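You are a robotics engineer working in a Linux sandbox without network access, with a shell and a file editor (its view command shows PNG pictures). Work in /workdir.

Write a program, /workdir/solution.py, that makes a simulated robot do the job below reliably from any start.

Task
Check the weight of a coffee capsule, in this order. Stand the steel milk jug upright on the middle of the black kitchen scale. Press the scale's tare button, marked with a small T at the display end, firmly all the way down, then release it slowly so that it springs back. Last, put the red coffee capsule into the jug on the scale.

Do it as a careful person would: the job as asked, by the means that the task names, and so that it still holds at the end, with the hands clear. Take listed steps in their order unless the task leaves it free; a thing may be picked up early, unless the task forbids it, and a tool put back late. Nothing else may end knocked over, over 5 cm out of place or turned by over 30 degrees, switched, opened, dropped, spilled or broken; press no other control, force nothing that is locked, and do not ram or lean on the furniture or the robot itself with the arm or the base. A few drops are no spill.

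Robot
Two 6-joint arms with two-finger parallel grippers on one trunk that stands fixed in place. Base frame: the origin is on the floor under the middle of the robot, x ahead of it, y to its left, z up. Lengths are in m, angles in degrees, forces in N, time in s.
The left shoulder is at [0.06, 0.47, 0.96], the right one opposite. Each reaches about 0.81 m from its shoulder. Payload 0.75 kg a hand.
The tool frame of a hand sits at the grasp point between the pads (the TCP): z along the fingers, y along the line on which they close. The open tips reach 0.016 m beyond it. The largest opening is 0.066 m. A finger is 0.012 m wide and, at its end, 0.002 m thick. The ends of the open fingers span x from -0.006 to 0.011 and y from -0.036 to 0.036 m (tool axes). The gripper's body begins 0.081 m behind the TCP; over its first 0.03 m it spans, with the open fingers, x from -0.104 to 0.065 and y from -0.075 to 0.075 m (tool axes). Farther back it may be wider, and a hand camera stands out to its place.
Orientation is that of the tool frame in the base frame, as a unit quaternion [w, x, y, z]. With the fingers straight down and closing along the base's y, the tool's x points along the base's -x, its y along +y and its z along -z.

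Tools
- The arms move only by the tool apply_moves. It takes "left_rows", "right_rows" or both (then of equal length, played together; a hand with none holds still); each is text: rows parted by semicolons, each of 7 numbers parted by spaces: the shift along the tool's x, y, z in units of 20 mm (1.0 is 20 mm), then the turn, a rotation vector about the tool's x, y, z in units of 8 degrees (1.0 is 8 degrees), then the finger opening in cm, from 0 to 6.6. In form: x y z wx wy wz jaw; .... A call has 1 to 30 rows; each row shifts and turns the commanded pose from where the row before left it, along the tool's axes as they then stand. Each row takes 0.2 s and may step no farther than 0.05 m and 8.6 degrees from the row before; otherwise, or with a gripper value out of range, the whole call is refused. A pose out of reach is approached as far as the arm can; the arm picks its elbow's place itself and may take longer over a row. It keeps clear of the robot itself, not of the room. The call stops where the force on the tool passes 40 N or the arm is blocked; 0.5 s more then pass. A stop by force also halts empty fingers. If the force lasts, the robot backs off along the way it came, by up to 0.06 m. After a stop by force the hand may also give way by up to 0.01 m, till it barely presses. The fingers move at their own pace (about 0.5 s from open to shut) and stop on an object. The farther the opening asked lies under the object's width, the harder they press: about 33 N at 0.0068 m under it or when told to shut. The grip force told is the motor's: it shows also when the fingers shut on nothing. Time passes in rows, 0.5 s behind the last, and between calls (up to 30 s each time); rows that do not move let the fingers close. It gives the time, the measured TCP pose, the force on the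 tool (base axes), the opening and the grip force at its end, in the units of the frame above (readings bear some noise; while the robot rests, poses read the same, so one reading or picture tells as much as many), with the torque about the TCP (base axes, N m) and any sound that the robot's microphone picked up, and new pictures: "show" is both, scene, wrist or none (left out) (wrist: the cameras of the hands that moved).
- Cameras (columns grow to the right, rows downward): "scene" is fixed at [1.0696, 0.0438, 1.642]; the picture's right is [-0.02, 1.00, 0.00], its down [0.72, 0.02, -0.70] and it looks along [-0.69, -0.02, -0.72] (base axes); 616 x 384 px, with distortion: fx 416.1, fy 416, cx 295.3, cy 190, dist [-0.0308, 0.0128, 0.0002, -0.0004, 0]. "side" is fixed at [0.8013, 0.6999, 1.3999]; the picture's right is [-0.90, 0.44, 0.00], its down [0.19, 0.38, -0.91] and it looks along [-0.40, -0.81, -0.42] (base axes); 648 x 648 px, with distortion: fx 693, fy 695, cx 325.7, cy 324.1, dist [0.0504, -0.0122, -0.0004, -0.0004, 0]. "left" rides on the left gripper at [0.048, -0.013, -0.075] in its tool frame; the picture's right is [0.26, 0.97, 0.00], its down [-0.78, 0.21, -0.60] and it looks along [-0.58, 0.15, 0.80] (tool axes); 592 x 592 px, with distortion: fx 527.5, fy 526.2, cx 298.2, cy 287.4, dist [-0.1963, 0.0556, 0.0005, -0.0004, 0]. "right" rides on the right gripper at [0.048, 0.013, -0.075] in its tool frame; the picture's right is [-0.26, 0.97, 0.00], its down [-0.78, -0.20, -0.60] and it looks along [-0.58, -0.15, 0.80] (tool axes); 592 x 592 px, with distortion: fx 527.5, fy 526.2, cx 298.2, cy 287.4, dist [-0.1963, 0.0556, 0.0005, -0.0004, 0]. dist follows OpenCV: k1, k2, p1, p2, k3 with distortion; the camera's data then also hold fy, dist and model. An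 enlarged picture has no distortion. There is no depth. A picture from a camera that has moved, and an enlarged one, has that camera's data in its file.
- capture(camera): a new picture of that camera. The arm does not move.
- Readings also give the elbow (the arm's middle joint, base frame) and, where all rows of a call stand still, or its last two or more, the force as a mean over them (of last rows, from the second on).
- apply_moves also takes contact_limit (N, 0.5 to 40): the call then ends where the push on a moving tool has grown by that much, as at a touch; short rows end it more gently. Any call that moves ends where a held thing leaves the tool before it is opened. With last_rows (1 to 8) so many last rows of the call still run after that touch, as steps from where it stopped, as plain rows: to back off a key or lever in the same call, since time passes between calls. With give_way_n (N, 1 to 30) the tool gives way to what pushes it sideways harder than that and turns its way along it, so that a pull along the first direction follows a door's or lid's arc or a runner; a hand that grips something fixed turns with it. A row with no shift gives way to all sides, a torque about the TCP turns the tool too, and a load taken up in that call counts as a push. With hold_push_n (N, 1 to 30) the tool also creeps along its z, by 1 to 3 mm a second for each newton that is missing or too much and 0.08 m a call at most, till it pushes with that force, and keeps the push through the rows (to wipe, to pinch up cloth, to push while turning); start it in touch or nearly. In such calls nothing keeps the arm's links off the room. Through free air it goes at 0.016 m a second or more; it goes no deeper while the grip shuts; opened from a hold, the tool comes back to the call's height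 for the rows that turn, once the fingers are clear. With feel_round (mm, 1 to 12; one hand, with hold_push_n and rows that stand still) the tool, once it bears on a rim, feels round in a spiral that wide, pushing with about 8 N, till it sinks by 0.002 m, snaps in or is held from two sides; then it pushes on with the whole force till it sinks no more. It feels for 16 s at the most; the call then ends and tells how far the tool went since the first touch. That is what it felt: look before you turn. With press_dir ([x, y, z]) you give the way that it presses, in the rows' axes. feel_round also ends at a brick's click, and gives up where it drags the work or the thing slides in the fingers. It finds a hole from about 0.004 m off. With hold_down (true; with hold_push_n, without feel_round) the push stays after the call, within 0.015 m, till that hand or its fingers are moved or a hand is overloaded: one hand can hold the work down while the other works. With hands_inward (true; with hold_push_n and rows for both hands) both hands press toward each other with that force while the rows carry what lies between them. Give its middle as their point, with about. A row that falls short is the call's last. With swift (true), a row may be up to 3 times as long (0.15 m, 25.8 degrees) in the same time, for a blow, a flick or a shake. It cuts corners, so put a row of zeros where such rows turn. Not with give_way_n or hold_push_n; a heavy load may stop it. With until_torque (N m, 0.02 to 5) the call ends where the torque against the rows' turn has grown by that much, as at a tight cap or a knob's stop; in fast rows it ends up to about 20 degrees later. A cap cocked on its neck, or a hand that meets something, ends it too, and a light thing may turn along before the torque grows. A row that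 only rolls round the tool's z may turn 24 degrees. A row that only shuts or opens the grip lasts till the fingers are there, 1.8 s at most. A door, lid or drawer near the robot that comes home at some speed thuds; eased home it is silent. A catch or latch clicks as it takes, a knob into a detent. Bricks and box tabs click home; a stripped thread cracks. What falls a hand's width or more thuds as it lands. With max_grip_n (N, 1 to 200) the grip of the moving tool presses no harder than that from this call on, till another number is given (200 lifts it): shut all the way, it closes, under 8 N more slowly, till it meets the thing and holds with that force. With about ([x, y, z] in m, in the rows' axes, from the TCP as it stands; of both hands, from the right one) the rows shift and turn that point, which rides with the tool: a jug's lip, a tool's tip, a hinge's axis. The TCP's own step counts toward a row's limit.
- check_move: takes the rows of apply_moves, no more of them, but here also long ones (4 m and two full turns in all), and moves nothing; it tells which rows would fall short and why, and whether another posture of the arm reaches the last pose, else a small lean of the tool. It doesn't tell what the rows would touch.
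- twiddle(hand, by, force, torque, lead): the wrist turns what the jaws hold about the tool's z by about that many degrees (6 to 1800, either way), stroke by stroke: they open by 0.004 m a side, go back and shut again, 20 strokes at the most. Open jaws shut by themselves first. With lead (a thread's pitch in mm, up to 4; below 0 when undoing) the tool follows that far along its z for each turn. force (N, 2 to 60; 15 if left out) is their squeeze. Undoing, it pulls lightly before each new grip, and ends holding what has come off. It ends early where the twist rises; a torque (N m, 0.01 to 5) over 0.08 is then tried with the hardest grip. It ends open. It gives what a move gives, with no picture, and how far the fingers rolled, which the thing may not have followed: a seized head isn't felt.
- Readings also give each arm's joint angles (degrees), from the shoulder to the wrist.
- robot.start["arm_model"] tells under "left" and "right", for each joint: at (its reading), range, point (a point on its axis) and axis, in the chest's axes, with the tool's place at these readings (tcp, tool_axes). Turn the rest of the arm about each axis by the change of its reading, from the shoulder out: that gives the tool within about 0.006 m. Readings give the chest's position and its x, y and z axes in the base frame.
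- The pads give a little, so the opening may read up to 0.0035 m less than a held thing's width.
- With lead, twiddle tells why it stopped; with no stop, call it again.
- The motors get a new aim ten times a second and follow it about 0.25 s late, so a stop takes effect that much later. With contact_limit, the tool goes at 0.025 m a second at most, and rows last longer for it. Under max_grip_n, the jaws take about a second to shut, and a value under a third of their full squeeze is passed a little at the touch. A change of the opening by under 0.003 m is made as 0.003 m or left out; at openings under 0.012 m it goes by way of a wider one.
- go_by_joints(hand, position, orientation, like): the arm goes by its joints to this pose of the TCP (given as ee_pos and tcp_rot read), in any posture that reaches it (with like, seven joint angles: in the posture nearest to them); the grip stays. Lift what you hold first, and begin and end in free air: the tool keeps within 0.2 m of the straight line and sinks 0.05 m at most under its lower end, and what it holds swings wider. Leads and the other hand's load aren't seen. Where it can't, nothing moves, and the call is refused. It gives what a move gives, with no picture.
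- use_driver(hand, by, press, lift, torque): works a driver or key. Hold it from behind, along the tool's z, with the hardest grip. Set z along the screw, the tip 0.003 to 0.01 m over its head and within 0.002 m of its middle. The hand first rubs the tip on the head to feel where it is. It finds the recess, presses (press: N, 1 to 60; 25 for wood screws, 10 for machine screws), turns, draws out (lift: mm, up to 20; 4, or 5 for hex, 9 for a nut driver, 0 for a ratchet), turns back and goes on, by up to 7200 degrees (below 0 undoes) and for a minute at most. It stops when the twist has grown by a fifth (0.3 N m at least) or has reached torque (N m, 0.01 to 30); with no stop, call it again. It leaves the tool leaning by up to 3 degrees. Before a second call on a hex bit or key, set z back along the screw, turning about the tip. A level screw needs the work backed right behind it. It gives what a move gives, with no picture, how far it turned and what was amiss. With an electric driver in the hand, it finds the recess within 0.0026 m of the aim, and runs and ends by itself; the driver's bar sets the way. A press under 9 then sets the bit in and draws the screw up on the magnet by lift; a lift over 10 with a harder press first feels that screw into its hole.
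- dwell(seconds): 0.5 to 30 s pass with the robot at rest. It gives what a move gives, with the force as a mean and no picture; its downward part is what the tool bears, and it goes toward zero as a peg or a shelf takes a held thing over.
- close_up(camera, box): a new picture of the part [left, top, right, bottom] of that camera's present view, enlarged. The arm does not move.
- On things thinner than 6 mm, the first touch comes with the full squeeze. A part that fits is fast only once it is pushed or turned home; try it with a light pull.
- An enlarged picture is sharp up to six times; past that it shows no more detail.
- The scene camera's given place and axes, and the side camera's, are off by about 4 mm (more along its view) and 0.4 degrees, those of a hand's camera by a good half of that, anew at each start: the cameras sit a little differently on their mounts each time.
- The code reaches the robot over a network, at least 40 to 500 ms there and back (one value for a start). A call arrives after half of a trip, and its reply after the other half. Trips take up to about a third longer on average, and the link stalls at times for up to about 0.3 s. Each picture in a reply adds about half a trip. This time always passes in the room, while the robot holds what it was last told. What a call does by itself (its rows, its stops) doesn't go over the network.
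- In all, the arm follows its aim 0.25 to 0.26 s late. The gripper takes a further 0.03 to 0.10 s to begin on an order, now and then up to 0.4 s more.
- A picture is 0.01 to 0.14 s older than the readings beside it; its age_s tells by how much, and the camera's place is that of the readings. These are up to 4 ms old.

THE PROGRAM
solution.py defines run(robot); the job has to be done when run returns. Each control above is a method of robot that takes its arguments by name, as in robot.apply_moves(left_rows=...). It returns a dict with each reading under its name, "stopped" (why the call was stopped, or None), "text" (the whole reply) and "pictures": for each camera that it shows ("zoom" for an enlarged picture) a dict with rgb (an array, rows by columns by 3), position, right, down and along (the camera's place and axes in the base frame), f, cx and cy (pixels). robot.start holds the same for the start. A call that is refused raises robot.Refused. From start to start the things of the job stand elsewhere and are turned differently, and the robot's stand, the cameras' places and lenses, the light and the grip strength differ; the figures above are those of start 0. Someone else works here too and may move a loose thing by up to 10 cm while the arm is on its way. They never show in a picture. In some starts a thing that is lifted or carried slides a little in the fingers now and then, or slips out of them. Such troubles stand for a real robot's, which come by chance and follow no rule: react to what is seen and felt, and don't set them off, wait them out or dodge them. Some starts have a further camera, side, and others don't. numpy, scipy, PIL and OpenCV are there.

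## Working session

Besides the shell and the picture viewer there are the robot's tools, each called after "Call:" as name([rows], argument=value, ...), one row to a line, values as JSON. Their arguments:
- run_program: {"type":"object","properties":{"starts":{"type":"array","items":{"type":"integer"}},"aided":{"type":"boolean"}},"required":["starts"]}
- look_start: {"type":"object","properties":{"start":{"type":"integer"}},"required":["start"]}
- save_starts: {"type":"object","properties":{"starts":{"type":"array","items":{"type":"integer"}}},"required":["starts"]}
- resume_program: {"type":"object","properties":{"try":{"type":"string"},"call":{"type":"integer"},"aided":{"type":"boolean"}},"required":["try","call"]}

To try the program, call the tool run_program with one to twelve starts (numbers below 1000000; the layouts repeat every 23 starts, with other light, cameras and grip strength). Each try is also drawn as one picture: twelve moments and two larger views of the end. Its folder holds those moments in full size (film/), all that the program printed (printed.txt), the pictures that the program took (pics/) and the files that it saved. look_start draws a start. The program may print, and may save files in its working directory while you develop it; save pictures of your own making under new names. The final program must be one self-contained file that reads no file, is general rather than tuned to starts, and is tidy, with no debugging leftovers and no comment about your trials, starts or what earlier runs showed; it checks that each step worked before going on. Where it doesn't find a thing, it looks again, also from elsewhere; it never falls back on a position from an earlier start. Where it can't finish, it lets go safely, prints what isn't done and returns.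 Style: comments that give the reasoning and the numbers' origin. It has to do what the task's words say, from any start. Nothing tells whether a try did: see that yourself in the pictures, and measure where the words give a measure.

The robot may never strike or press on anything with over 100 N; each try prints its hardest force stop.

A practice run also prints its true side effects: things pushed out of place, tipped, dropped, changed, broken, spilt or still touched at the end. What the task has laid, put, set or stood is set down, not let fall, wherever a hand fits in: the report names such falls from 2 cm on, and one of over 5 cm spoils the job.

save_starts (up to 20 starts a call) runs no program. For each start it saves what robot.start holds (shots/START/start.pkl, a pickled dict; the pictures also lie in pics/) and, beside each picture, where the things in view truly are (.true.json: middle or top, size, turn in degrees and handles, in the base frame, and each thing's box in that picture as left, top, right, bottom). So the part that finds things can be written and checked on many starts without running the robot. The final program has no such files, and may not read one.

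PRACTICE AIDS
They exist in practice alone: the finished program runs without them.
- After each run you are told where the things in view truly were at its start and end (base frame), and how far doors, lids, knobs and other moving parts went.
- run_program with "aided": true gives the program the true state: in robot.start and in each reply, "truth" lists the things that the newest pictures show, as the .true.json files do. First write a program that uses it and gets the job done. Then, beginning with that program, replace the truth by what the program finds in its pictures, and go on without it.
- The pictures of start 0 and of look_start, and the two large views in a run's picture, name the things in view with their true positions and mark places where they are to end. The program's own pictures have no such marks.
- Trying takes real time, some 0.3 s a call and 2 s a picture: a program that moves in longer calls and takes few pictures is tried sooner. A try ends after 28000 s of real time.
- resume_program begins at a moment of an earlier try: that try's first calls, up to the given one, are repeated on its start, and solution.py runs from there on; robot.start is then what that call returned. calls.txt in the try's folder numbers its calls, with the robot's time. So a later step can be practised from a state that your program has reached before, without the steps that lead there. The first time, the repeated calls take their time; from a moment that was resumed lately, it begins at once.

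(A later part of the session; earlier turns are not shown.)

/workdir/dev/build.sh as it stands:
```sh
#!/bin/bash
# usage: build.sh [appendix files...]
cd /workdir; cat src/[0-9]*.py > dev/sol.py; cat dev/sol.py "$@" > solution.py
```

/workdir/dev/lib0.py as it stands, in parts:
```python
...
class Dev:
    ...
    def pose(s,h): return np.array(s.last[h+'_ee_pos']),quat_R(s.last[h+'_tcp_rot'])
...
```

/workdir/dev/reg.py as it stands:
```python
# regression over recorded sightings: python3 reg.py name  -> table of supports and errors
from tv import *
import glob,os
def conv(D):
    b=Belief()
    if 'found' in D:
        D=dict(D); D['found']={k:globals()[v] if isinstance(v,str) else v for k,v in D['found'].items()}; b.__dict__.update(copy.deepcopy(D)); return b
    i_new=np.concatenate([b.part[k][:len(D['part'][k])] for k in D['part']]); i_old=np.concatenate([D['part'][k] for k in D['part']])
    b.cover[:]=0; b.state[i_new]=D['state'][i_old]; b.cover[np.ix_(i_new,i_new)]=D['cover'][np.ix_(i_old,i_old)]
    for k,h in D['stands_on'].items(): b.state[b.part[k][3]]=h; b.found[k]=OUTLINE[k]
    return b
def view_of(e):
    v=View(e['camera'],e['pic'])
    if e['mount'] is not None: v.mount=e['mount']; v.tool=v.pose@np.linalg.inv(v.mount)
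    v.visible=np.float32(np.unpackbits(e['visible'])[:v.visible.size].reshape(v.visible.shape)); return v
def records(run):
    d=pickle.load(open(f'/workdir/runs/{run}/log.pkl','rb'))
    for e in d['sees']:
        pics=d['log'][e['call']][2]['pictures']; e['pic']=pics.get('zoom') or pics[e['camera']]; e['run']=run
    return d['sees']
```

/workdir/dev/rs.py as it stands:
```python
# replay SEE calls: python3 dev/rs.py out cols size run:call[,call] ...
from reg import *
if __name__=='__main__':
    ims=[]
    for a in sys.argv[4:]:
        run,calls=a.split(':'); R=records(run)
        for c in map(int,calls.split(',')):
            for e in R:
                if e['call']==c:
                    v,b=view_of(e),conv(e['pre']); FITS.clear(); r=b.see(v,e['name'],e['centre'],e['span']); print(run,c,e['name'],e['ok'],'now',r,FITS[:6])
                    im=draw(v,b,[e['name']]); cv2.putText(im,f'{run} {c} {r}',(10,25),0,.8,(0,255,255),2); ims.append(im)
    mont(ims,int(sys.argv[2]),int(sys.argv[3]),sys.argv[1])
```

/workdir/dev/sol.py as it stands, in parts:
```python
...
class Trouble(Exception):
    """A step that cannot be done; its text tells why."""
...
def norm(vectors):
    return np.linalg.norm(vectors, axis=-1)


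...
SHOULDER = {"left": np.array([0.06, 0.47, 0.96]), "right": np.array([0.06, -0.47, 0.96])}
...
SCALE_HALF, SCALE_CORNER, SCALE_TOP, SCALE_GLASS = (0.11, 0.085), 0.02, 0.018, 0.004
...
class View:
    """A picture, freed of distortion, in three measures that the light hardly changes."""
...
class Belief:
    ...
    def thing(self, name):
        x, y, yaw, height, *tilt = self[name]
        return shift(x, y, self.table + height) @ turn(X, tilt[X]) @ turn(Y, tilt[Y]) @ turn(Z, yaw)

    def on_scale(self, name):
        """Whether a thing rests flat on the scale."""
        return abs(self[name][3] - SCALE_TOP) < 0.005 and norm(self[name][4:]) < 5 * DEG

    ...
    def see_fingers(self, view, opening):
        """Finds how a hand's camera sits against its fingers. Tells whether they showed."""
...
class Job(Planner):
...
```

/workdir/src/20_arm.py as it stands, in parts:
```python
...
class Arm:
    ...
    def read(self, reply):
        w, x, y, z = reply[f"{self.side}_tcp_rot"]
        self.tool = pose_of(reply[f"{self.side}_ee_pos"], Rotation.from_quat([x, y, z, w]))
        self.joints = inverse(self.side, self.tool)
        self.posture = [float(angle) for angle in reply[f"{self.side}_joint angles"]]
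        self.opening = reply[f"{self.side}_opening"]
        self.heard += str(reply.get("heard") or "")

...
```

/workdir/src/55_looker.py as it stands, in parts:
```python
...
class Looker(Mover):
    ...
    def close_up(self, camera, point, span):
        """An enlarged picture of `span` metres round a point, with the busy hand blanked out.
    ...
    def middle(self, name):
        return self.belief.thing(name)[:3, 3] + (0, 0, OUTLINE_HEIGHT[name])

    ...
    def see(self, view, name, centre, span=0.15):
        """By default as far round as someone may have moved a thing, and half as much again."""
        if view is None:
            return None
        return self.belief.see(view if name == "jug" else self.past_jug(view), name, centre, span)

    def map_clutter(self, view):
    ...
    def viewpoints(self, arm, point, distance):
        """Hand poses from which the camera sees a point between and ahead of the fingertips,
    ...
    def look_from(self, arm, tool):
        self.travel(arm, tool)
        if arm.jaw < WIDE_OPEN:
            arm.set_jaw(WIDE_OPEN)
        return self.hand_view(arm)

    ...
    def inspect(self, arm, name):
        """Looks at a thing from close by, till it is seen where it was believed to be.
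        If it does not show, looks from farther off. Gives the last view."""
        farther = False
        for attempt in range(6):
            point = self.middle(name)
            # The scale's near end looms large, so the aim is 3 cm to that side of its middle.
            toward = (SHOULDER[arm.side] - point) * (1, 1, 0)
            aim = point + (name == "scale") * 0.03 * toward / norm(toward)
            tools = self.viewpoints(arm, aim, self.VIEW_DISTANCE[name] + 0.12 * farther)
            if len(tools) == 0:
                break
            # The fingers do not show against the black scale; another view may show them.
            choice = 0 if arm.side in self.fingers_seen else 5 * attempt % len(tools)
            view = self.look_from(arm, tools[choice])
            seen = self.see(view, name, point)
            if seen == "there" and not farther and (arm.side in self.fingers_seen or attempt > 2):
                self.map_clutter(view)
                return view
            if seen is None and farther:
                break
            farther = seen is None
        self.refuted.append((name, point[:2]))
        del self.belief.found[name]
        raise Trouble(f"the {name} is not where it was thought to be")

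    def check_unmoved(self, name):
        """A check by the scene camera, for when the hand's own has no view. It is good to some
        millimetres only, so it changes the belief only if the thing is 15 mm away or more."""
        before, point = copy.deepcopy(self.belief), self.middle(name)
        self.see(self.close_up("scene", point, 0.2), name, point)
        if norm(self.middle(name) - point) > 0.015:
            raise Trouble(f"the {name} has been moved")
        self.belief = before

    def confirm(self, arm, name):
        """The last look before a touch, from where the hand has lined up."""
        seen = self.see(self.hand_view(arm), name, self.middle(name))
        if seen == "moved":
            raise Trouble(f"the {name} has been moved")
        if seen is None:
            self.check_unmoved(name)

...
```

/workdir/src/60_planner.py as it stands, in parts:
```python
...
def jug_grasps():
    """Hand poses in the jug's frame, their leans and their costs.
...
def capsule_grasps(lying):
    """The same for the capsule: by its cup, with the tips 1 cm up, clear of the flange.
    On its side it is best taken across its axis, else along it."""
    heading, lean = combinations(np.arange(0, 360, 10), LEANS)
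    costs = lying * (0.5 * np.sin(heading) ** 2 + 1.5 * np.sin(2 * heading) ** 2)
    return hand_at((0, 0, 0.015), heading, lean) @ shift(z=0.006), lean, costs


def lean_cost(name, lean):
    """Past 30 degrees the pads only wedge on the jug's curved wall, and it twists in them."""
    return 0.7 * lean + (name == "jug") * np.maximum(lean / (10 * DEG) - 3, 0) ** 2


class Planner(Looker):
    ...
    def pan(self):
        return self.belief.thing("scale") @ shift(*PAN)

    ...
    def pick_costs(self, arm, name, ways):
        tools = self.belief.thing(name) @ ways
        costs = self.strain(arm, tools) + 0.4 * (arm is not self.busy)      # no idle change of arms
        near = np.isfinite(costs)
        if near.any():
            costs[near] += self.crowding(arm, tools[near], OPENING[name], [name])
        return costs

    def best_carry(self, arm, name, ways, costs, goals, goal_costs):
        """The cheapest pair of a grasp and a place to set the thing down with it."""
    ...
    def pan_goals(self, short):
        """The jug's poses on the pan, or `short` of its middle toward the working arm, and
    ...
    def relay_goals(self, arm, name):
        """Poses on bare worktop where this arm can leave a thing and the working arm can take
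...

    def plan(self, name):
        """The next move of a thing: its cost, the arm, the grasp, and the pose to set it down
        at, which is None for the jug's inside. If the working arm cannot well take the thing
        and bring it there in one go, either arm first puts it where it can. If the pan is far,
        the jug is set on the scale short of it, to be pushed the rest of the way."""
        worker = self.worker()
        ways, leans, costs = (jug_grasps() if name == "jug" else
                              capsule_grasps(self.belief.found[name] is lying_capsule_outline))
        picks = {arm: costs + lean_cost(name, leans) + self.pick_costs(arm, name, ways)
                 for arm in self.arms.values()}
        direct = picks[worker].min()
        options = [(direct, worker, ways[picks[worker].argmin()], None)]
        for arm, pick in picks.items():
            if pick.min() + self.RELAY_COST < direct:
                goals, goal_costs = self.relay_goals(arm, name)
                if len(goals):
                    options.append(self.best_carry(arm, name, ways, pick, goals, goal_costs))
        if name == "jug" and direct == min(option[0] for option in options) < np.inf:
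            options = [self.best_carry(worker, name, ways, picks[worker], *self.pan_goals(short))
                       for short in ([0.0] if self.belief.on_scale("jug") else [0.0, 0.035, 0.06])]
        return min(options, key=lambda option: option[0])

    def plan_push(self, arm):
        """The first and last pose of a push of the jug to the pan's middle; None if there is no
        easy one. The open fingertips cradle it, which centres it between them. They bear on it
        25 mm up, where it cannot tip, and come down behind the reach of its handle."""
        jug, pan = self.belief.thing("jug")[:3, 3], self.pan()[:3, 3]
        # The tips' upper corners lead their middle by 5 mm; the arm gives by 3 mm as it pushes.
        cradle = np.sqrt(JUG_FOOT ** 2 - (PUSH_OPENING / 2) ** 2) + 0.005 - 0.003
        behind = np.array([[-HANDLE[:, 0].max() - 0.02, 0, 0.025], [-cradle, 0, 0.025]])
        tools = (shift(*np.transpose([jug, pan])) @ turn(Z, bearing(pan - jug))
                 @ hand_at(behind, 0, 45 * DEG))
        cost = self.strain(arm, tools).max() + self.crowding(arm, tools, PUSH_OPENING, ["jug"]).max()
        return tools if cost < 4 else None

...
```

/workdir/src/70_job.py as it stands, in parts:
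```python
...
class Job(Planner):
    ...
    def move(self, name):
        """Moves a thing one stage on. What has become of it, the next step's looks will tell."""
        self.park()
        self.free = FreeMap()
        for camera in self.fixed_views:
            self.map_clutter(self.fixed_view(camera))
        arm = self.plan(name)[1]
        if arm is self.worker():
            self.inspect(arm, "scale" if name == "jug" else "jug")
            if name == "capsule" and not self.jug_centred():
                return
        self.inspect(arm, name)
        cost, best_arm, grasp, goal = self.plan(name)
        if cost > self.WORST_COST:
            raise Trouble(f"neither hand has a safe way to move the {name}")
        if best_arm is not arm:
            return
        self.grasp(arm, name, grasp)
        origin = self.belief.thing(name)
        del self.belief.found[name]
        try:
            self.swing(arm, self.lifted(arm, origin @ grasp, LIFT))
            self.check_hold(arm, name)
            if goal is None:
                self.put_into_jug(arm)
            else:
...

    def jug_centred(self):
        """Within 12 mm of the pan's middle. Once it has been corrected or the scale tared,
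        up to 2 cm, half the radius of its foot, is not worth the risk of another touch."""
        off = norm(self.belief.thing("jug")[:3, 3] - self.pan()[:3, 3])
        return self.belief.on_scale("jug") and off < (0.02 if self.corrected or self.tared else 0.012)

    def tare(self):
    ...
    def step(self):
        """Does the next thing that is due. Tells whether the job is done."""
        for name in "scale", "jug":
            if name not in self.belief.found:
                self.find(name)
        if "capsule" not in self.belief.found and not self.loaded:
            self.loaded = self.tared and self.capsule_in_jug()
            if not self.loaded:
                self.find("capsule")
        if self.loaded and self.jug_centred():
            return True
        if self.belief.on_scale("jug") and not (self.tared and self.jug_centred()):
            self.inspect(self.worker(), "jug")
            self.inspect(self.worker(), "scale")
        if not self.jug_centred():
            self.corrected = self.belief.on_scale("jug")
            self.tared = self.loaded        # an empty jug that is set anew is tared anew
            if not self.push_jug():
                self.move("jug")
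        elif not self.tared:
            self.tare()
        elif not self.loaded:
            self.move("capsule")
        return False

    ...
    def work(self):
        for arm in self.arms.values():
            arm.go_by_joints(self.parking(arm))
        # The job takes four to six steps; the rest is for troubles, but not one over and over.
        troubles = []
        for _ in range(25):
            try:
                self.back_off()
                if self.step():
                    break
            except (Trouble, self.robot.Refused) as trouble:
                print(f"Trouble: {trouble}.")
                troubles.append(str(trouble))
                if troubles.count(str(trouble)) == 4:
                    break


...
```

```bash
cd /workdir; grep -vE "^  #" runs/022_start67/debug.txt | cut -c1-175
```

```text
 #4 SEE scene scale moved 0.93/1.0 0.34/1.0 0.34/1.0 ..4 max 0.93/1.0 scale z0 tilt0 chg [613.7 105.2  -0.2] err [ 3.7 12.2 -0.2] table 897.6
 #6 SEE scene jug moved 0.91/1.0 0.15/1.0 0.10/1.0 ..4 max 0.91/1.0 jug_o z0 tilt0 chg [427.3 -67.5 -68.1] err [ 1.8  9.3 -0.1] table 896.6
 #8 SEE scene capsule moved 0.89/1.0 capsu z0 tilt0 chg [628.8 -64.4   0.4] err [2.8 9.6 0.4] table 896.6
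PLAN #10 jug c2.4 left lean40 bend49 roll-1 gap 49 -> [631.3 104.1 914.6] yaw -60
SEE_FINGERS #12 left False [0. 0. 0.]
 #12 SEE left scale there 0.33/0.9 0.89/0.9 0.24/0.8 ..6 max 0.89/0.9  chg [ 1.2 -5.6  0.3] err [4.4 5.6 0.1] table 898.6
SEE_FINGERS #14 left False [ 0.6 -0.4 -1.1]
 #14 SEE left scale there 0.74/0.8 0.77/0.8 0.50/0.8 ..10 max 0.77/0.8  chg [ 1.1 -0.2 -0.1] err [ 5.5  5.4 -0. ] table 899.1
SEE_FINGERS #16 left False [ 0.5 -0.4 -0.5]
 #16 SEE left scale there 0.76/0.8 0.78/0.8 0.50/0.8 ..10 max 0.78/0.8  chg [ 0.7 -0.1 -0. ] err [ 6.2  5.3 -0.1] table 899.3
SEE_FINGERS #18 left False [ 0.6 -0.5  0.1]
 #18 SEE left scale there 0.57/0.9 0.57/0.9 0.26/0.8 ..9 max 0.57/0.9  chg [ 0.9 -1.9  0. ] err [ 7.2  3.4 -0. ] table 899.6
SEE_FINGERS #20 left True [-1.8  2.4 -1.4]
 #20 SEE left jug there 0.87/1.0  chg [-0.2 -0.   0.2] err [ 5.3 -1.1  0.2] table 901.2
PLAN #20 jug c3.0 left lean40 bend43 roll-5 gap 49 -> [634.6  93.8 919.2] yaw -60
 #22 SEE left jug there 0.84/0.9  chg [ 0.5  0.4 -0.1] err [ 5.9 -0.7  0.1] table 901.2
GRASP #25 jug opening 5.6
 #30 SEE scene scale there 0.93/0.8  chg [ 0.   0.1 -0. ] err [ 7.3  1.2 -0. ] table 901.3
 #36 SEE left jug there 0.79/1.0  chg [0.3 1.3 0.6] err [ 6.9 -2.9 -0.3] table 901.5
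 #38 SEE left scale there 0.89/0.8  chg [ 0.3 -0.4  0. ] err [7.5 0.3 0. ] table 901.9
TARE off [-0.6  2.3] true [-0.  5.]
PLAN_PRESS #38 lean30 bend45 roll-3
 #40 SEE left scale None 1.00/0.2 0.38/0.4 0.34/0.4 ..5 max 1.00/0.2  chg [0. 0. 0.] err [7.5 0.3 0. ] table 901.9
 #41 SEE scene scale there 0.96/0.5  chg [-0.1  0.1 -0. ] err [ 7.5  0.3 -0. ] table 902.1
  SOUND 44 click
 #51 SEE left scale there 0.63/0.7 0.64/0.7 0.47/0.6 ..10 max 0.64/0.7  chg [ 0.3 -0.4  0. ] err [ 7.9 -0.1  0. ] table 901.5
READ_DISPLAY #51 zero
PLAN #55 capsule c6.6 right lean50 bend34 roll62 gap 7 -> [515.  -65.  901.5] yaw -15
SEE_FINGERS #57 right False [-0. -0. -0.]
 #57 SEE right capsule there 0.96/1.0  chg [-0.6 -0.4  3.8] err [ 6.7 -1.4  4.3] table 902.0
SEE_FINGERS #59 right True [-1.9 -0.6 -2.5]
 #59 SEE right capsule there 0.92/1.0  chg [-0.8 -1.  -0.3] err [ 5.1 -3.   2.9] table 902.4
PLAN #59 capsule c4.6 right lean50 bend39 roll61 gap 12 -> [515.  -65.  902.4] yaw -15
 #61 SEE right capsule there 0.85/1.0  chg [-1.1 -1.4  0.7] err [ 4.1 -4.4  3.6] table 902.4
GRASP #64 capsule opening 26.0
PLAN #74 capsule c1.7 left lean45 bend40 roll9 gap 12 -> jug
 #76 SEE left jug there 0.77/1.0  chg [-0.   0.2 -0. ] err [ 4.6 -5.9 -0.6] table 902.4
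 #78 SEE left capsule there 0.75/1.0  chg [-2.4 -0.5 -0.8] err [  4.6  -5.5 -15.8] table 902.3
PLAN #78 capsule c0.7 left lean50 bend40 roll-54 gap 18 -> jug
 #80 SEE left capsule moved 0.65/1.0 0.72/1.0 0.96/1.0 ..21 max 0.96/1.0 capsu z5 tilt0 chg [-4.6  2.9  7.1] err [-0.  -2.5 -8.7] table 902.3
TROUBLE the capsule has been moved
PLAN #84 capsule c1.4 left lean50 bend44 roll-51 gap 14 -> jug
 #86 SEE left jug there 0.78/1.0  chg [ 0.1 -0.  -0. ] err [ 4.9 -5.8 -0.6] table 902.4
 #88 SEE left capsule there 0.77/1.0  chg [ 1.7 -0.6  2.8] err [ 1.6 -3.3 -5.9] table 902.5
PLAN #88 capsule c0.7 left lean50 bend42 roll-54 gap 19 -> jug
 #90 SEE left capsule there 0.81/1.0  chg [ 0.2 -0.2  0.5] err [ 1.8 -3.5 -5.4] table 902.2
GRASP #94 capsule opening 25.6
PLAN_DROP #95 lean50 bend43 roll-3
 #98 SEE scene jug moved 0.61/0.9 0.67/0.9 0.38/1.0 ..53 max 0.84/1.0 jug_o z6 tilt2 chg [ 2.3 11.   2.5] err [7.2 5.2 2. ] table 902.2
TROUBLE the jug has been moved
PLAN #108 jug c3.6 left lean47 bend46 roll20 gap 56 -> [633.6  89.1 920.2] yaw -60
 #111 SEE left scale there 0.89/0.9  chg [ 0. -0. -0.] err [ 5.6 -3.8 -0.2] table 902.2
 #113 SEE left jug moved 0.07/1.0 0.82/1.0 0.10/0.8 ..53 max 0.82/1.0 jug_o z18 tilt0 chg [ -2.  -11.1  -2.5] err [ 5.3 -6.  -0.6] table 902.3
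 #115 SEE left jug there 0.78/1.0  chg [ 0.  -0.1 -0.1] err [ 5.3 -6.1 -0.6] table 902.3
PLAN #115 jug c3.5 left lean45 bend37 roll20 gap 68 -> [633.7  89.  920.3] yaw -60
 #117 SEE left jug there 0.77/0.9  chg [ 0.1  0.  -0.1] err [ 5.4 -6.  -0.8] table 902.1
GRASP #120 jug opening 6.4
 #125 SEE scene scale there 0.98/0.8  chg [ 0.   0.1 -0. ] err [ 5.9 -4.  -0.3] table 902.1
 #131 SEE left jug there 0.79/1.0  chg [-0.   3.3  3.9] err [ 5.5 -6.2 -0.3] table 902.0
 #133 SEE left scale there 0.87/0.8  chg [ 0.1 -0.  -0. ] err [ 6.  -4.5 -0.4] table 902.1
TARE off [-0.8  3.8] true [0.2 5.5]
PLAN_PRESS #133 lean30 bend43 roll-3
 #135 SEE left scale None 1.00/0.2 0.78/0.1 0.81/0.1 ..5 max 1.00/0.2  chg [0. 0. 0.] err [ 6.  -4.5 -0.4] table 902.1
 #136 SEE scene scale there 0.90/0.5  chg [-0.   0.1 -0. ] err [ 6.  -4.4 -0.4] table 902.2
  SOUND 140 click
 #147 SEE left scale there 0.62/0.7 0.62/0.7 0.64/0.4 ..9 max 0.64/0.4  chg [ 0.1 -0.1  0. ] err [ 6.1 -4.6 -0.3] table 901.9
READ_DISPLAY #147 zero
PLAN #151 capsule c1.3 left lean50 bend41 roll-55 gap 15 -> jug
 #153 SEE left jug there 0.79/1.0  chg [-0.1  0.2  0.1] err [ 4.9 -6.2 -0.3] table 901.9
 #155 SEE left capsule there 0.77/1.0  chg [ 1.5 -1.9 -0.5] err [ 4.4 -5.4 -5.9] table 901.8
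PLAN #155 capsule c0.7 left lean50 bend40 roll-54 gap 19 -> jug
 #157 SEE left capsule there 0.67/1.0  chg [-0.4  0.4 -0. ] err [ 4. -5. -6.] table 901.4
GRASP #163 capsule opening 27.2
PLAN_DROP #164 lean50 bend43 roll-3
 #167 SEE scene jug moved 0.65/0.9 0.71/0.9 0.38/1.0 ..53 max 0.91/1.0 jug_o z5 tilt2 chg [ 2.5 11.7  1.5] err [7.5 5.5 1.3] table 901.4
TROUBLE the jug has been moved
PLAN #177 jug c3.7 left lean46 bend45 roll33 gap 54 -> [634.2  88.1 919.4] yaw -45
 #180 SEE left scale there 0.89/0.8  chg [ 0.1 -0.1 -0. ] err [ 6.3 -4.9 -0.4] table 901.3
 #182 SEE left jug there 0.07/1.0 0.80/1.0 0.13/0.8 ..53 max 0.80/1.0  chg [ -0.6 -11.9  -0.7] err [ 7.  -6.6  0.6] table 901.7
PLAN #182 jug c3.5 left lean46 bend38 roll14 gap 67 -> [634.4  88.3 919.7] yaw -60
 #184 SEE left jug there 0.70/0.9  chg [-0.5  0.3 -0.1] err [ 6.5 -6.3  0.4] table 901.7
GRASP #189 jug opening 6.4
 #194 SEE scene scale there 0.93/0.8  chg [-0.   0.1 -0. ] err [ 6.4 -4.5 -0.4] table 901.8
 #200 SEE left jug there 0.76/1.0  chg [ 0.4 -1.1 -0.4] err [ 6.3 -6.1  0.2] table 901.7
 #202 SEE left scale there 0.88/0.8  chg [ 0.1 -0.  -0. ] err [ 6.5 -4.6 -0.4] table 901.7
TARE off [-0.3 -1. ] true [0.5 0.3]
PLAN_PRESS #202 lean30 bend43 roll-3
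 #204 SEE left scale None 1.00/0.2 0.78/0.1 0.10/0.5 ..6 max 1.00/0.2  chg [0. 0. 0.] err [ 6.5 -4.6 -0.4] table 901.7
 #205 SEE scene scale there 0.91/0.5  chg [-0.   0.1 -0. ] err [ 6.5 -4.5 -0.4] table 901.8
  SOUND 211 click
 #218 SEE left scale there 0.65/0.7 0.67/0.7 0.56/0.4 ..10 max 0.67/0.7  chg [ 0. -0.  0.] err [ 6.5 -4.6 -0.4] table 901.6
READ_DISPLAY #218 zero
PLAN #222 capsule c1.6 left lean45 bend38 roll-31 gap 13 -> jug
 #224 SEE left jug there 0.76/1.0  chg [-0.1 -0.1 -0.2] err [ 5.6 -6.1  0. ] table 901.6
 #226 SEE left capsule there 0.77/1.0  chg [ 2.1  0.2 -0.2] err [ 4.2 -4.8 -6.1] table 901.5
PLAN #226 capsule c1.0 left lean50 bend40 roll-53 gap 15 -> jug
 #228 SEE left capsule there 0.65/1.0  chg [-0.3  0.3 -0.1] err [ 3.9 -4.5 -6.3] table 901.4
GRASP #232 capsule opening 26.0
PLAN_DROP #233 lean55 bend48 roll-3
 #236 SEE scene jug there 0.71/1.0  chg [0.3 0.2 0.1] err [ 5.8 -6.   0.2] table 901.5
 #244 SEE left scale there 0.67/0.7 0.66/0.7 0.63/0.4 ..9 max 0.67/0.7  chg [-0. -0.  0.] err [ 6.5 -4.7 -0.4] table 901.4
READ_DISPLAY #244 weight
 #246 SEE left jug there 0.76/1.0  chg [ 0. -0. -0.] err [ 5.5 -6.2  0. ] table 901.3
 #246 SEE left capsule None   chg [0. 0. 0.] err [-112.1 -150.4   -6.3] table 901.3
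END clock 512.0 calls 250
```

```bash
cd /workdir; export OMP_NUM_THREADS=1; PYTHONPATH=$PYTHONPATH:dev python3 dev/rs.py dev/m0.png 3 560 022_start67:12,14,18,51,98,78; sed -n '/READ_DISPLAY/,$p' runs/022_start48/debug.txt | grep -vE "^  #" | cut -c1-175; grep -B4 -A5 "STOP 70" runs/022_start66/debug.txt | cut -c1-170
```

```text
022_start67 12 scale there now there [(0.33, 0.89), (0.89, 0.88), (0.24, 0.83), (0.25, 0.85), (0.37, 0.91), (0.89, 0.88)]
022_start67 14 scale there now there [(0.74, 0.79), (0.77, 0.79), (0.5, 0.83), (0.33, 0.91), (0.23, 0.83), (0.5, 0.74)]
022_start67 18 scale there now there [(0.57, 0.9), (0.57, 0.9), (0.26, 0.84), (0.35, 0.85), (0.23, 1.0), (0.33, 0.9)]
022_start67 51 scale there now there [(0.63, 0.68), (0.64, 0.68), (0.47, 0.64), (0.26, 0.61), (0.43, 0.64), (0.35, 0.68)]
022_start67 98 jug moved now moved [(0.61, 0.94), (0.67, 0.93), (0.38, 1.0), (0.29, 1.0), (0.18, 1.0), (0.84, 0.95)]
022_start67 78 capsule there now there [(0.75, 1.0)]
READ_DISPLAY #96 zero
PLAN #100 capsule c5.9 right lean51 bend41 roll24 gap 9 -> [ 455.  -110.   898.9] yaw -60
 #103 SEE right capsule moved 0.06/1.0 0.94/1.0 0.00/0.0 ..6 max 0.94/1.0 capsu z0 tilt0 chg [-8.9 -5.7 -6. ] err [ 1.1 -0.3 -5.6] table 898.3
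 #105 SEE right capsule there 0.90/1.0  chg [ 0.5 -0.2  1. ] err [ 1.6 -0.5 -4.6] table 898.3
PLAN #105 capsule c4.7 right lean50 bend47 roll13 gap 13 -> [425.  -65.  898.3] yaw 90
 #107 SEE right capsule there 0.83/1.0  chg [-0.1  0.2  0.4] err [ 1.5 -0.3 -4.2] table 898.3
GRASP #110 capsule opening 26.5
PLAN #120 capsule c0.8 left lean30 bend44 roll-5 gap 19 -> jug
 #122 SEE left jug there 0.76/1.0  chg [ 0.  -0.3 -0.1] err [3.  1.2 0.2] table 898.3
 #124 SEE left capsule there 0.77/1.0  chg [ 1.8  1.8 -0.1] err [ 3.8 -0.2 89.9] table 898.4
PLAN #124 capsule c0.4 left lean30 bend42 roll-19 gap 19 -> jug
 #126 SEE left capsule there 0.79/1.0  chg [-0.6  0.5 -0. ] err [ 3.2  0.3 89.9] table 898.5
GRASP #132 capsule opening 26.7
PLAN_DROP #133 lean60 bend46 roll4
  STOP 134 stopped in row 4 (left hand): the held thing left the tool; the commanded pose is now the measured one
TROUBLE the left arm stopped in row 4 (left hand): the held thing left the tool; the commanded pose is now the measured one
 #139 SEE left scale there 0.79/0.7 0.79/0.7 0.63/0.4 ..9 max 0.79/0.7  chg [ 0.  0. -0.] err [ 4.8 -0.5 -0.3] table 898.5
READ_DISPLAY #139 zero
 #142 SEE scene capsule moved 0.85/1.0 0.10/1.0 0.00/0.0 ..21 max 1.00/1.0 capsu z10 tilt1 chg [ 24.7  11.6 -92.7] err [13.   7.7 -2.8] table 898.5
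PLAN #144 capsule c1.9 left lean51 bend39 roll-76 gap 12 -> jug
 #146 SEE left jug there 0.80/1.0  chg [ 0.2 -0.1 -0.1] err [3.3 0.9 0.1] table 898.5
 #148 SEE left capsule there 0.00/0.0 0.86/1.0 0.00/0.0 ..5 max 0.86/1.0  chg [-8.9 -7.1  5.8] err [4.1 0.6 3. ] table 898.7
PLAN #148 capsule c0.4 left lean35 bend47 roll-25 gap 19 -> jug
 #150 SEE left capsule there 0.71/1.0  chg [-0.2  0.1 -0.3] err [4.  0.7 2.8] table 899.0
GRASP #154 capsule opening 27.9
PLAN_DROP #155 lean60 bend46 roll4
  STOP 157 stopped in row 1 (left hand): the held thing left the tool; the commanded pose is now the measured one
  SOUND 157 thud
TROUBLE the left arm stopped in row 1 (left hand): the held thing left the tool; the commanded pose is now the measured one
 #162 SEE left scale there 0.80/0.7 0.80/0.7 0.33/0.4 ..9 max 0.80/0.7  chg [ 0.  0. -0.] err [ 4.7 -0.3 -0.3] table 899.0
READ_DISPLAY #162 zero
 #165 SEE scene capsule moved 0.25/1.0 0.00/0.0 0.00/0.0 ..21 max 0.63/1.0 lying z0 tilt0 chg [ 14.7 -79.   97.4] err [  3.4  -1.5 100.3] table 899.0
PLAN #167 capsule c1.6 left lean50 bend35 roll33 gap 19 -> jug
 #169 SEE left jug there 0.80/1.0  chg [ 0.2  0.  -0. ] err [3.5 1.1 0.1] table 899.0
 #171 SEE left capsule there 0.77/1.0  chg [ 0.6  0.3 -0.1] err [  4.   -1.2 100.2] table 898.7
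PLAN #171 capsule c1.3 left lean50 bend35 roll33 gap 19 -> jug
 #173 SEE left capsule there 0.82/1.0  chg [-0.1  0.2 -0.1] err [  3.9  -1.1 100.1] table 898.8
GRASP #176 capsule opening 31.7
PLAN_DROP #177 lean60 bend46 roll4
 #180 SEE scene jug there 0.85/1.0  chg [ 0.2 -0.8 -0.2] err [ 3.6  0.2 -0. ] table 898.5
 #189 SEE left scale there 0.79/0.7 0.80/0.7 0.13/0.6 ..10 max 0.80/0.7  chg [ 0. -0. -0.] err [ 4.8 -0.3 -0.3] table 898.8
READ_DISPLAY #189 weight
 #191 SEE left jug there 0.78/1.0  chg [ 0.1 -0.  -0. ] err [3.5 1.  0.1] table 898.8
 #191 SEE left capsule None   chg [0. 0. 0.] err [-164.  -173.1  100.1] table 898.8
END clock 360.2 calls 195
PLAN #65 capsule c0.2 left lean16 bend49 roll25 gap 42 -> jug
  #66 t119 left to [464.  65. 960.] miss [-1.1  1.1 -4.6] bend 47 open 65.9 F [2.3, -2.1, 6.5]
 #67 SEE left capsule there 0.96/1.0  chg [ 0.   0.1 -0.6] err [-1.2  2.8 -5.4] table 899.6
  #69 t122 left to [469.  54. 912.] miss [-0.5  0.4 -1.9] bend 49 open 45.9 F [-1.7, 2.6, 4.5]
  STOP 70 stopped in row 1 (left hand): the held thing left the tool; the commanded pose is now the measured one
GRASP #71 capsule opening 28.9
  #72 t128 left to [471.  52. 968.] miss [ 0.8 -1.3 -3.5] bend 48 open 28.5 F [19.5, -18.7, 3.5]
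PLAN_DROP #72 lean20 bend48 roll2
  #73 t129 left to [ 464.   58. 1066.] miss [ 0.6  1.4 -0.4] bend 48 open 28.5 F [16.6, -16.0, 6.9]
  #74 t131 left to [ 571.  229. 1059.] miss [-0.1 -0.4  4.7] bend 47 open 28.5 F [-3.8, 1.9, -3.5]
```

View /workdir/dev/m0.png

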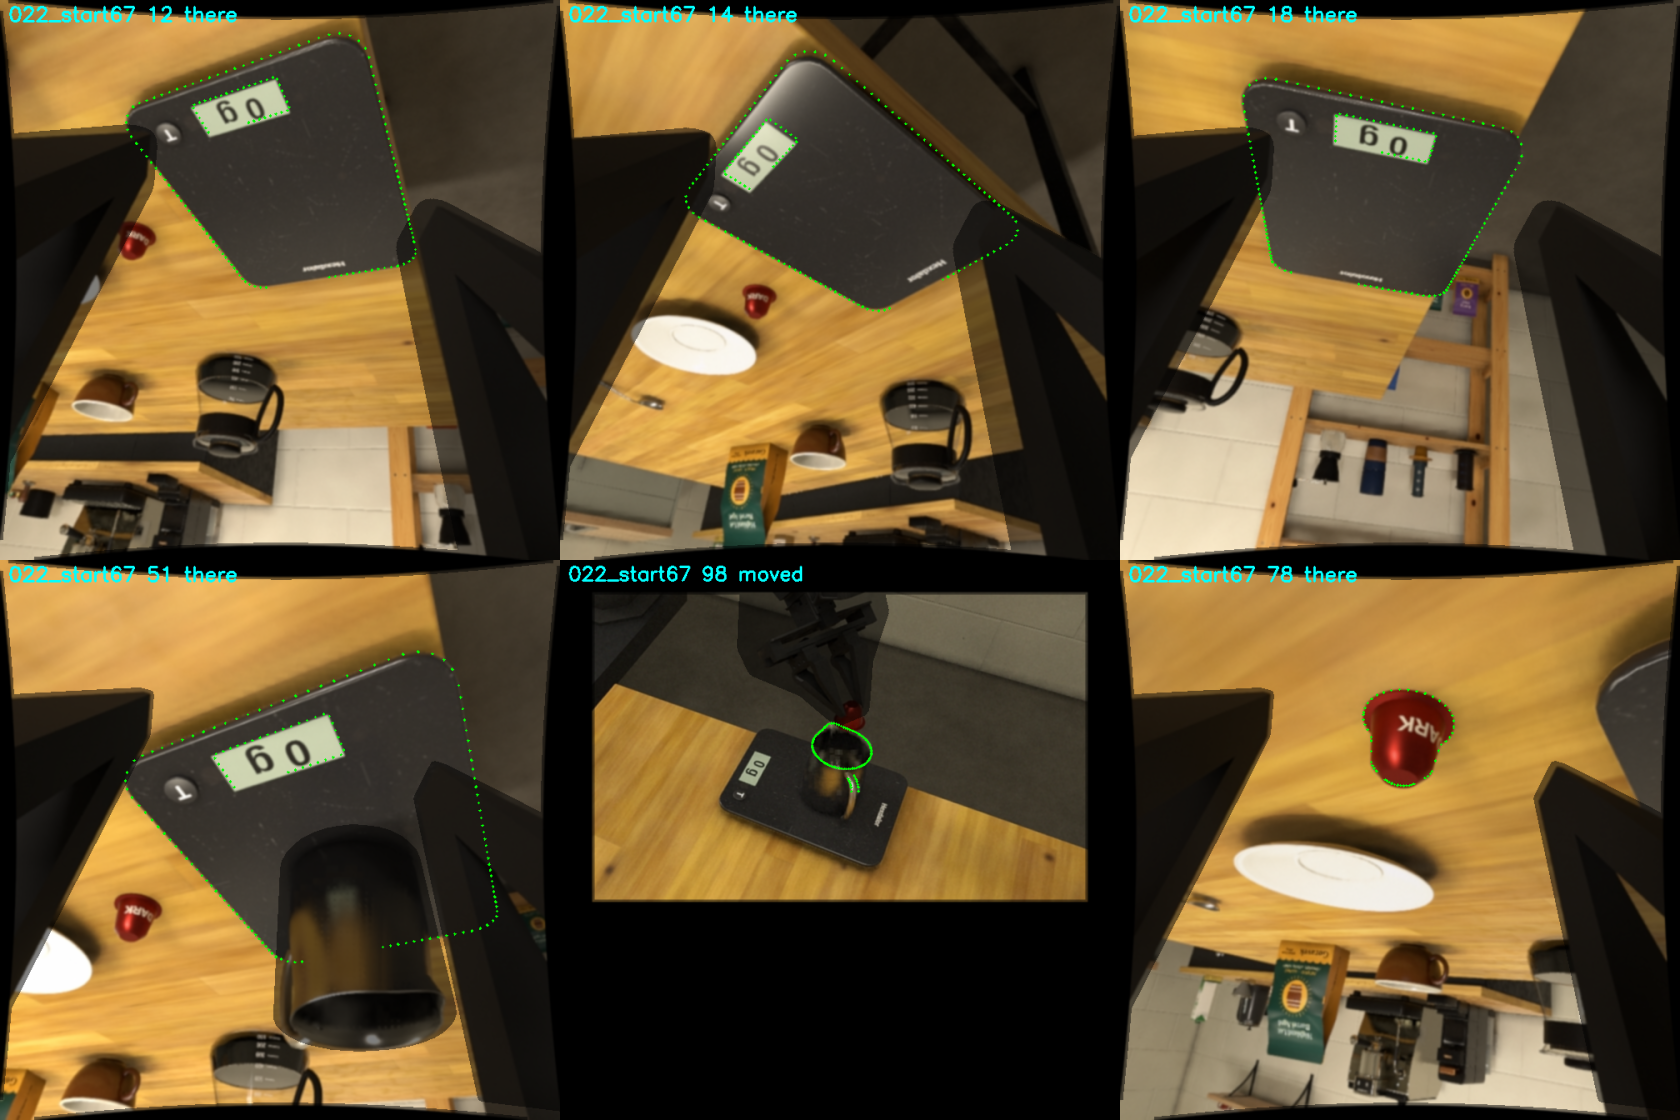

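```bash
cd /workdir; cat > dev/r_fing3.py <<'EOF'
from tv import *
import glob
class R:
    Refused=ValueError
    def __init__(s,d): s.start=d
S=[]
_fit=View.fit
def fit(s,*a):
    r=_fit(s,*a); S.append(r[2]); return r
View.fit=fit
for d in sorted(glob.glob('/workdir/runs/02[12]_*')):
    D=pickle.load(open(d+'/log.pkl','rb')); st=D['log'][0][2]; j=Job(R(st)); o=[]
    for side,arm in j.arms.items():
        v=View(side,st['pictures'][side]); v.mount=arm.mount; S.clear(); ok=j.belief.see_fingers(v,arm.opening)
        P=D['sees'][-1]['post']; 
        o+=[side,ok,round(max(S),2),j.belief[side+' camera'][:3]*1000-P['state'][P['part'][side+' camera']][:3]*1000]
    print(d[-11:],*o)
EOF
PYTHONPATH=$PYTHONPATH:dev OMP_NUM_THREADS=1 timeout 500 python3 -u dev/r_fing3.py
```

```text
021_start46 left True 0.96 [ 0.04  0.21 -0.7 ] right True 1.0 [-0.1   0.09 -0.24]
021_start47 left False 0.5 [-0.45 -0.26  1.95] right True 0.96 [-1.6  -1.58 -0.35]
021_start48 left False 0.56 [ 0.08 -0.78  6.58] right True 0.9 [-0.1   0.19 -0.04]
021_start49 left False 0.6 [ 1.33  0.63 -0.14] right True 1.0 [-0.01  0.17 -0.41]
021_start50 left False 0.72 [-0.81 -3.36 -2.47] right True 1.0 [ 0.55  0.15 -3.48]
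021_start51 left True 0.81 [0.04 0.02 0.02] right True 0.98 [ 0.91 -0.43  2.1 ]
021_start52 left True 0.9 [ 0.13  0.23 -0.34] right True 0.92 [-0.22  2.81  1.46]
021_start53 left False 0.66 [-2.59 -0.9   3.51] right True 1.0 [-0.96  3.71 -4.55]
021_start54 left True 0.85 [-0.11  0.19  0.19] right True 1.0 [ 2.21 -1.3   3.24]
021_start55 left False 0.42 [ 0.04 -3.05  0.42] right True 0.88 [ 0.83  0.47 -3.64]
021_start56 left False 0.75 [ 0.56  1.31 -1.37] right True 1.0 [-0.53  0.21 -2.02]
021_start58 left True 0.9 [-0.1   0.27 -0.24] right True 1.0 [-0.    0.14 -0.01]
022_start48 left False 0.56 [ 0.01 -0.46  6.17] right True 0.9 [-0.13  0.19 -0.1 ]
022_start51 left True 0.81 [ 0.03 -0.02  0.13] right True 0.98 [ 0.91 -0.43  2.1 ]
022_start57 left False 0.64 [-0.81 -1.09 -2.35] right True 0.94 [ 0.51  0.07 -3.97]
022_start59 left False 0.52 [ 1.52 -1.24  4.55] right True 1.0 [-1.23 -0.17  0.89]
022_start60 left False 0.64 [ 0.67  2.3  -2.7 ] right True 0.88 [ 1.62  1.2  -3.96]
022_start61 left True 0.83 [ 0.11  0.1  -0.15] right True 1.0 [ 0.1   0.12 -0.16]
022_start62 left True 0.83 [-0.11 -0.08  0.07] right True 1.0 [-3.6  -1.49  3.37]
022_start63 left True 0.82 [-0.12  0.26 -0.39] right True 1.0 [-0.05 -0.03 -0.12]
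022_start64 left True 0.88 [-0.07 -0.05 -0.07] right True 1.0 [ 1.69 -0.21 -1.39]
022_start65 left True 0.89 [ 0.03 -0.05  0.1 ] right False 0.48 [0. 0. 0.]
022_start66 left False 0.53 [-1.27 -1.24  5.15] right True 0.91 [0.82 0.62 5.66]
022_start67 left False 0.52 [ 1.7  -2.15  1.43] right True 0.84 [-0.02  0.17 -0.53]
```

```bash
cd /workdir; python3 - <<'EOF'
p='src/55_looker.py'; s=open(p).read()
a=s.index("        farther = False\n"); b=s.index("        self.refuted.append")
s=s[:a]+'''        farther = False
        for attempt in range(6):
            point = self.middle(name)
            # The scale's near end looms large, so the aim is 3 cm to that side of its middle.
            toward = (SHOULDER[arm.side] - point) * (1, 1, 0)
            aim = point + (name == "scale") * 0.03 * toward / norm(toward)
            tools = self.viewpoints(arm, aim, self.VIEW_DISTANCE[name] + 0.12 * farther)
            if len(tools) == 0:
                break
            # The fingers must have shown before a grasp. Against black they don't: try elsewhere.
            choice = 0 if arm.side in self.fingers_seen else 5 * attempt % len(tools)
            view = self.look_from(arm, tools[choice])
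            seen = self.see(view, name, point)
            fingers_done = arm.side in self.fingers_seen or name == "scale" or attempt > 2
            if seen == "there" and fingers_done and not farther:
                self.map_clutter(view)
                return view
            if seen is None and farther:
                break
            farther = seen is None
'''+s[b:]
a=s.index("    def check_unmoved"); b=s.index("    def confirm")
s=s[:a]+'''    def check_unmoved(self, name):
        """A check by the scene camera, for when the hand's own has no view. It is good to some
        millimetres across its line of sight, so only a shift of 12 mm changes the belief."""
        before, point = copy.deepcopy(self.belief), self.middle(name)
        self.see(self.close_up("scene", point, 0.2), name, point)
        sight = point - self.fixed_views["scene"].pose[:3, 3]
        if norm(np.cross(self.middle(name) - point, sight)) > 0.012 * norm(sight):
            raise Trouble(f"the {name} has been moved")
        self.belief = before

'''+s[b:]
open(p,'w').write(s)

p='src/60_planner.py'; s=open(p).read()
a=s.index("    def plan(self, name):"); b=s.index("    def plan_push")
s=s[:a]+'''    def plan(self, name, arms):
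        """The next move of a thing by one of these arms: its cost, the arm, the grasp, and the
        pose to set it down at, which is None for the jug's inside. If the working arm cannot
        well take the thing and bring it there in one go, it is first put where it can. If the
        pan is far, the jug is set on the scale short of it, to be pushed the rest of the way."""
        worker = self.worker()
        ways, leans, costs = (jug_grasps() if name == "jug" else
                              capsule_grasps(self.belief.found[name] is lying_capsule_outline))
        picks = {arm: costs + lean_cost(name, leans) + self.pick_costs(arm, name, ways)
                 for arm in arms}
        direct = picks.get(worker, np.array([np.inf]))
        options = [(direct.min(), worker, ways[direct.argmin()], None)]
        for arm, pick in picks.items():
            if pick.min() + self.RELAY_COST < direct.min():
                goals, goal_costs = self.relay_goals(arm, name)
                if len(goals):
                    options.append(self.best_carry(arm, name, ways, pick, goals, goal_costs))
        if name == "jug" and direct.min() == min(option[0] for option in options) < np.inf:
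            options = [self.best_carry(worker, name, ways, direct, *self.pan_goals(short))
                       for short in ([0.0] if self.belief.on_scale("jug") else [0.0, 0.035, 0.06])]
        return min(options, key=lambda option: option[0])

'''+s[b:]
open(p,'w').write(s)

p='src/70_job.py'; s=open(p).read()
a=s.index("        arm = self.plan(name)[1]"); b=s.index("        self.grasp(arm, name, grasp)")
s=s[:a]+'''        # The close looks may show that the other arm does better. That one then keeps the task.
        arm = self.plan(name, self.arms.values())[1]
        for last_choice in False, True:
            if arm is self.worker():
                self.inspect(arm, "scale" if name == "jug" else "jug")
            self.inspect(arm, name)
            if self.jug_centred() != (name == "capsule"):
                return                      # the jug is not where this move took it to be
            cost, best_arm, grasp, goal = self.plan(name, [arm] if last_choice else self.arms.values())
            if best_arm is arm:
                break
            arm = best_arm
        if cost > self.WORST_COST:
            raise Trouble(f"neither hand has a safe way to move the {name}")
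'''+s[b:]
s=s.replace('''        if self.belief.on_scale("jug") and not (self.tared and self.jug_centred()):
''','''        if self.jug_offset() < SCALE_HALF[Y] and not (self.tared and self.jug_centred()):
''')
s=s.replace('''    def jug_centred(self):
''','''    def jug_offset(self):
        return norm((self.belief.thing("jug") - self.pan())[:2, 3])

    def jug_centred(self):
''')
s=s.replace('''        off = norm(self.belief.thing("jug")[:3, 3] - self.pan()[:3, 3])
        return self.belief.on_scale("jug") and off < (0.02 if self.corrected or self.tared else 0.012)
''','''        allowed = 0.02 if self.corrected or self.tared else 0.012
        return self.belief.on_scale("jug") and self.jug_offset() < allowed
''')
s=s.replace("for _ in range(25):","for _ in range(40):").replace("troubles.count(str(trouble)) == 4","troubles.count(str(trouble)) == 6")
open(p,'w').write(s)
EOF
sed -n '/    def move/,/    def push_jug/p;/    def step/,/    def back_off/p' src/70_job.py
```

```text
    def move(self, name):
        """Moves a thing one stage on. What has become of it, the next step's looks will tell."""
        self.park()
        self.free = FreeMap()
        for camera in self.fixed_views:
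            self.map_clutter(self.fixed_view(camera))
        # The close looks may show that the other arm does better. That one then keeps the task.
        arm = self.plan(name, self.arms.values())[1]
        for last_choice in False, True:
            if arm is self.worker():
                self.inspect(arm, "scale" if name == "jug" else "jug")
            self.inspect(arm, name)
            if self.jug_centred() != (name == "capsule"):
                return                      # the jug is not where this move took it to be
            cost, best_arm, grasp, goal = self.plan(name, [arm] if last_choice else self.arms.values())
            if best_arm is arm:
                break
            arm = best_arm
        if cost > self.WORST_COST:
            raise Trouble(f"neither hand has a safe way to move the {name}")
        self.grasp(arm, name, grasp)
        origin = self.belief.thing(name)
        del self.belief.found[name]
        try:
            self.swing(arm, self.lifted(arm, origin @ grasp, LIFT))
            self.check_hold(arm, name)
            if goal is None:
                self.put_into_jug(arm)
            else:
                self.set_down(arm, name, grasp, goal)
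                self.let_go(arm, name)
        except Trouble:
            self.belief.found.pop(name, None)
            self.lost_at[name] = arm, self.where(arm)[:2, 3]
            if self.holds(arm, name):       # where it came from, there is room and the arm reaches
                self.swing(arm, self.lifted(arm, self.where(arm), 0.03))
                self.set_down(arm, name, grasp, origin)
                self.let_go(arm, name)
            raise

    def push_jug(self):
    def step(self):
        """Does the next thing that is due. Tells whether the job is done."""
        for name in "scale", "jug":
            if name not in self.belief.found:
                self.find(name)
        if "capsule" not in self.belief.found and not self.loaded:
            self.loaded = self.tared and self.capsule_in_jug()
            if not self.loaded:
                self.find("capsule")
        if self.loaded and self.jug_centred():
            return True
        if self.jug_offset() < SCALE_HALF[Y] and not (self.tared and self.jug_centred()):
            self.inspect(self.worker(), "jug")
            self.inspect(self.worker(), "scale")
        if not self.jug_centred():
            self.corrected = self.belief.on_scale("jug")
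            self.tared = self.loaded        # an empty jug that is set anew is tared anew
            if not self.push_jug():
                self.move("jug")
        elif not self.tared:
            self.tare()
        elif not self.loaded:
            self.move("capsule")
        return False

    def back_off(self):
```

```bash
cd /workdir; python3 - <<'EOF'
p='src/70_job.py'; s=open(p).read()
s=s.replace('''            self.inspect(arm, name)
            if self.jug_centred() != (name == "capsule"):
                return                      # the jug is not where this move took it to be
''','''            if name == "capsule" and not self.jug_centred():
                return
            self.inspect(arm, name)
''')
open(p,'w').write(s)
EOF
dev/build.sh dev/dbg.py
```

```text
(no output)
```

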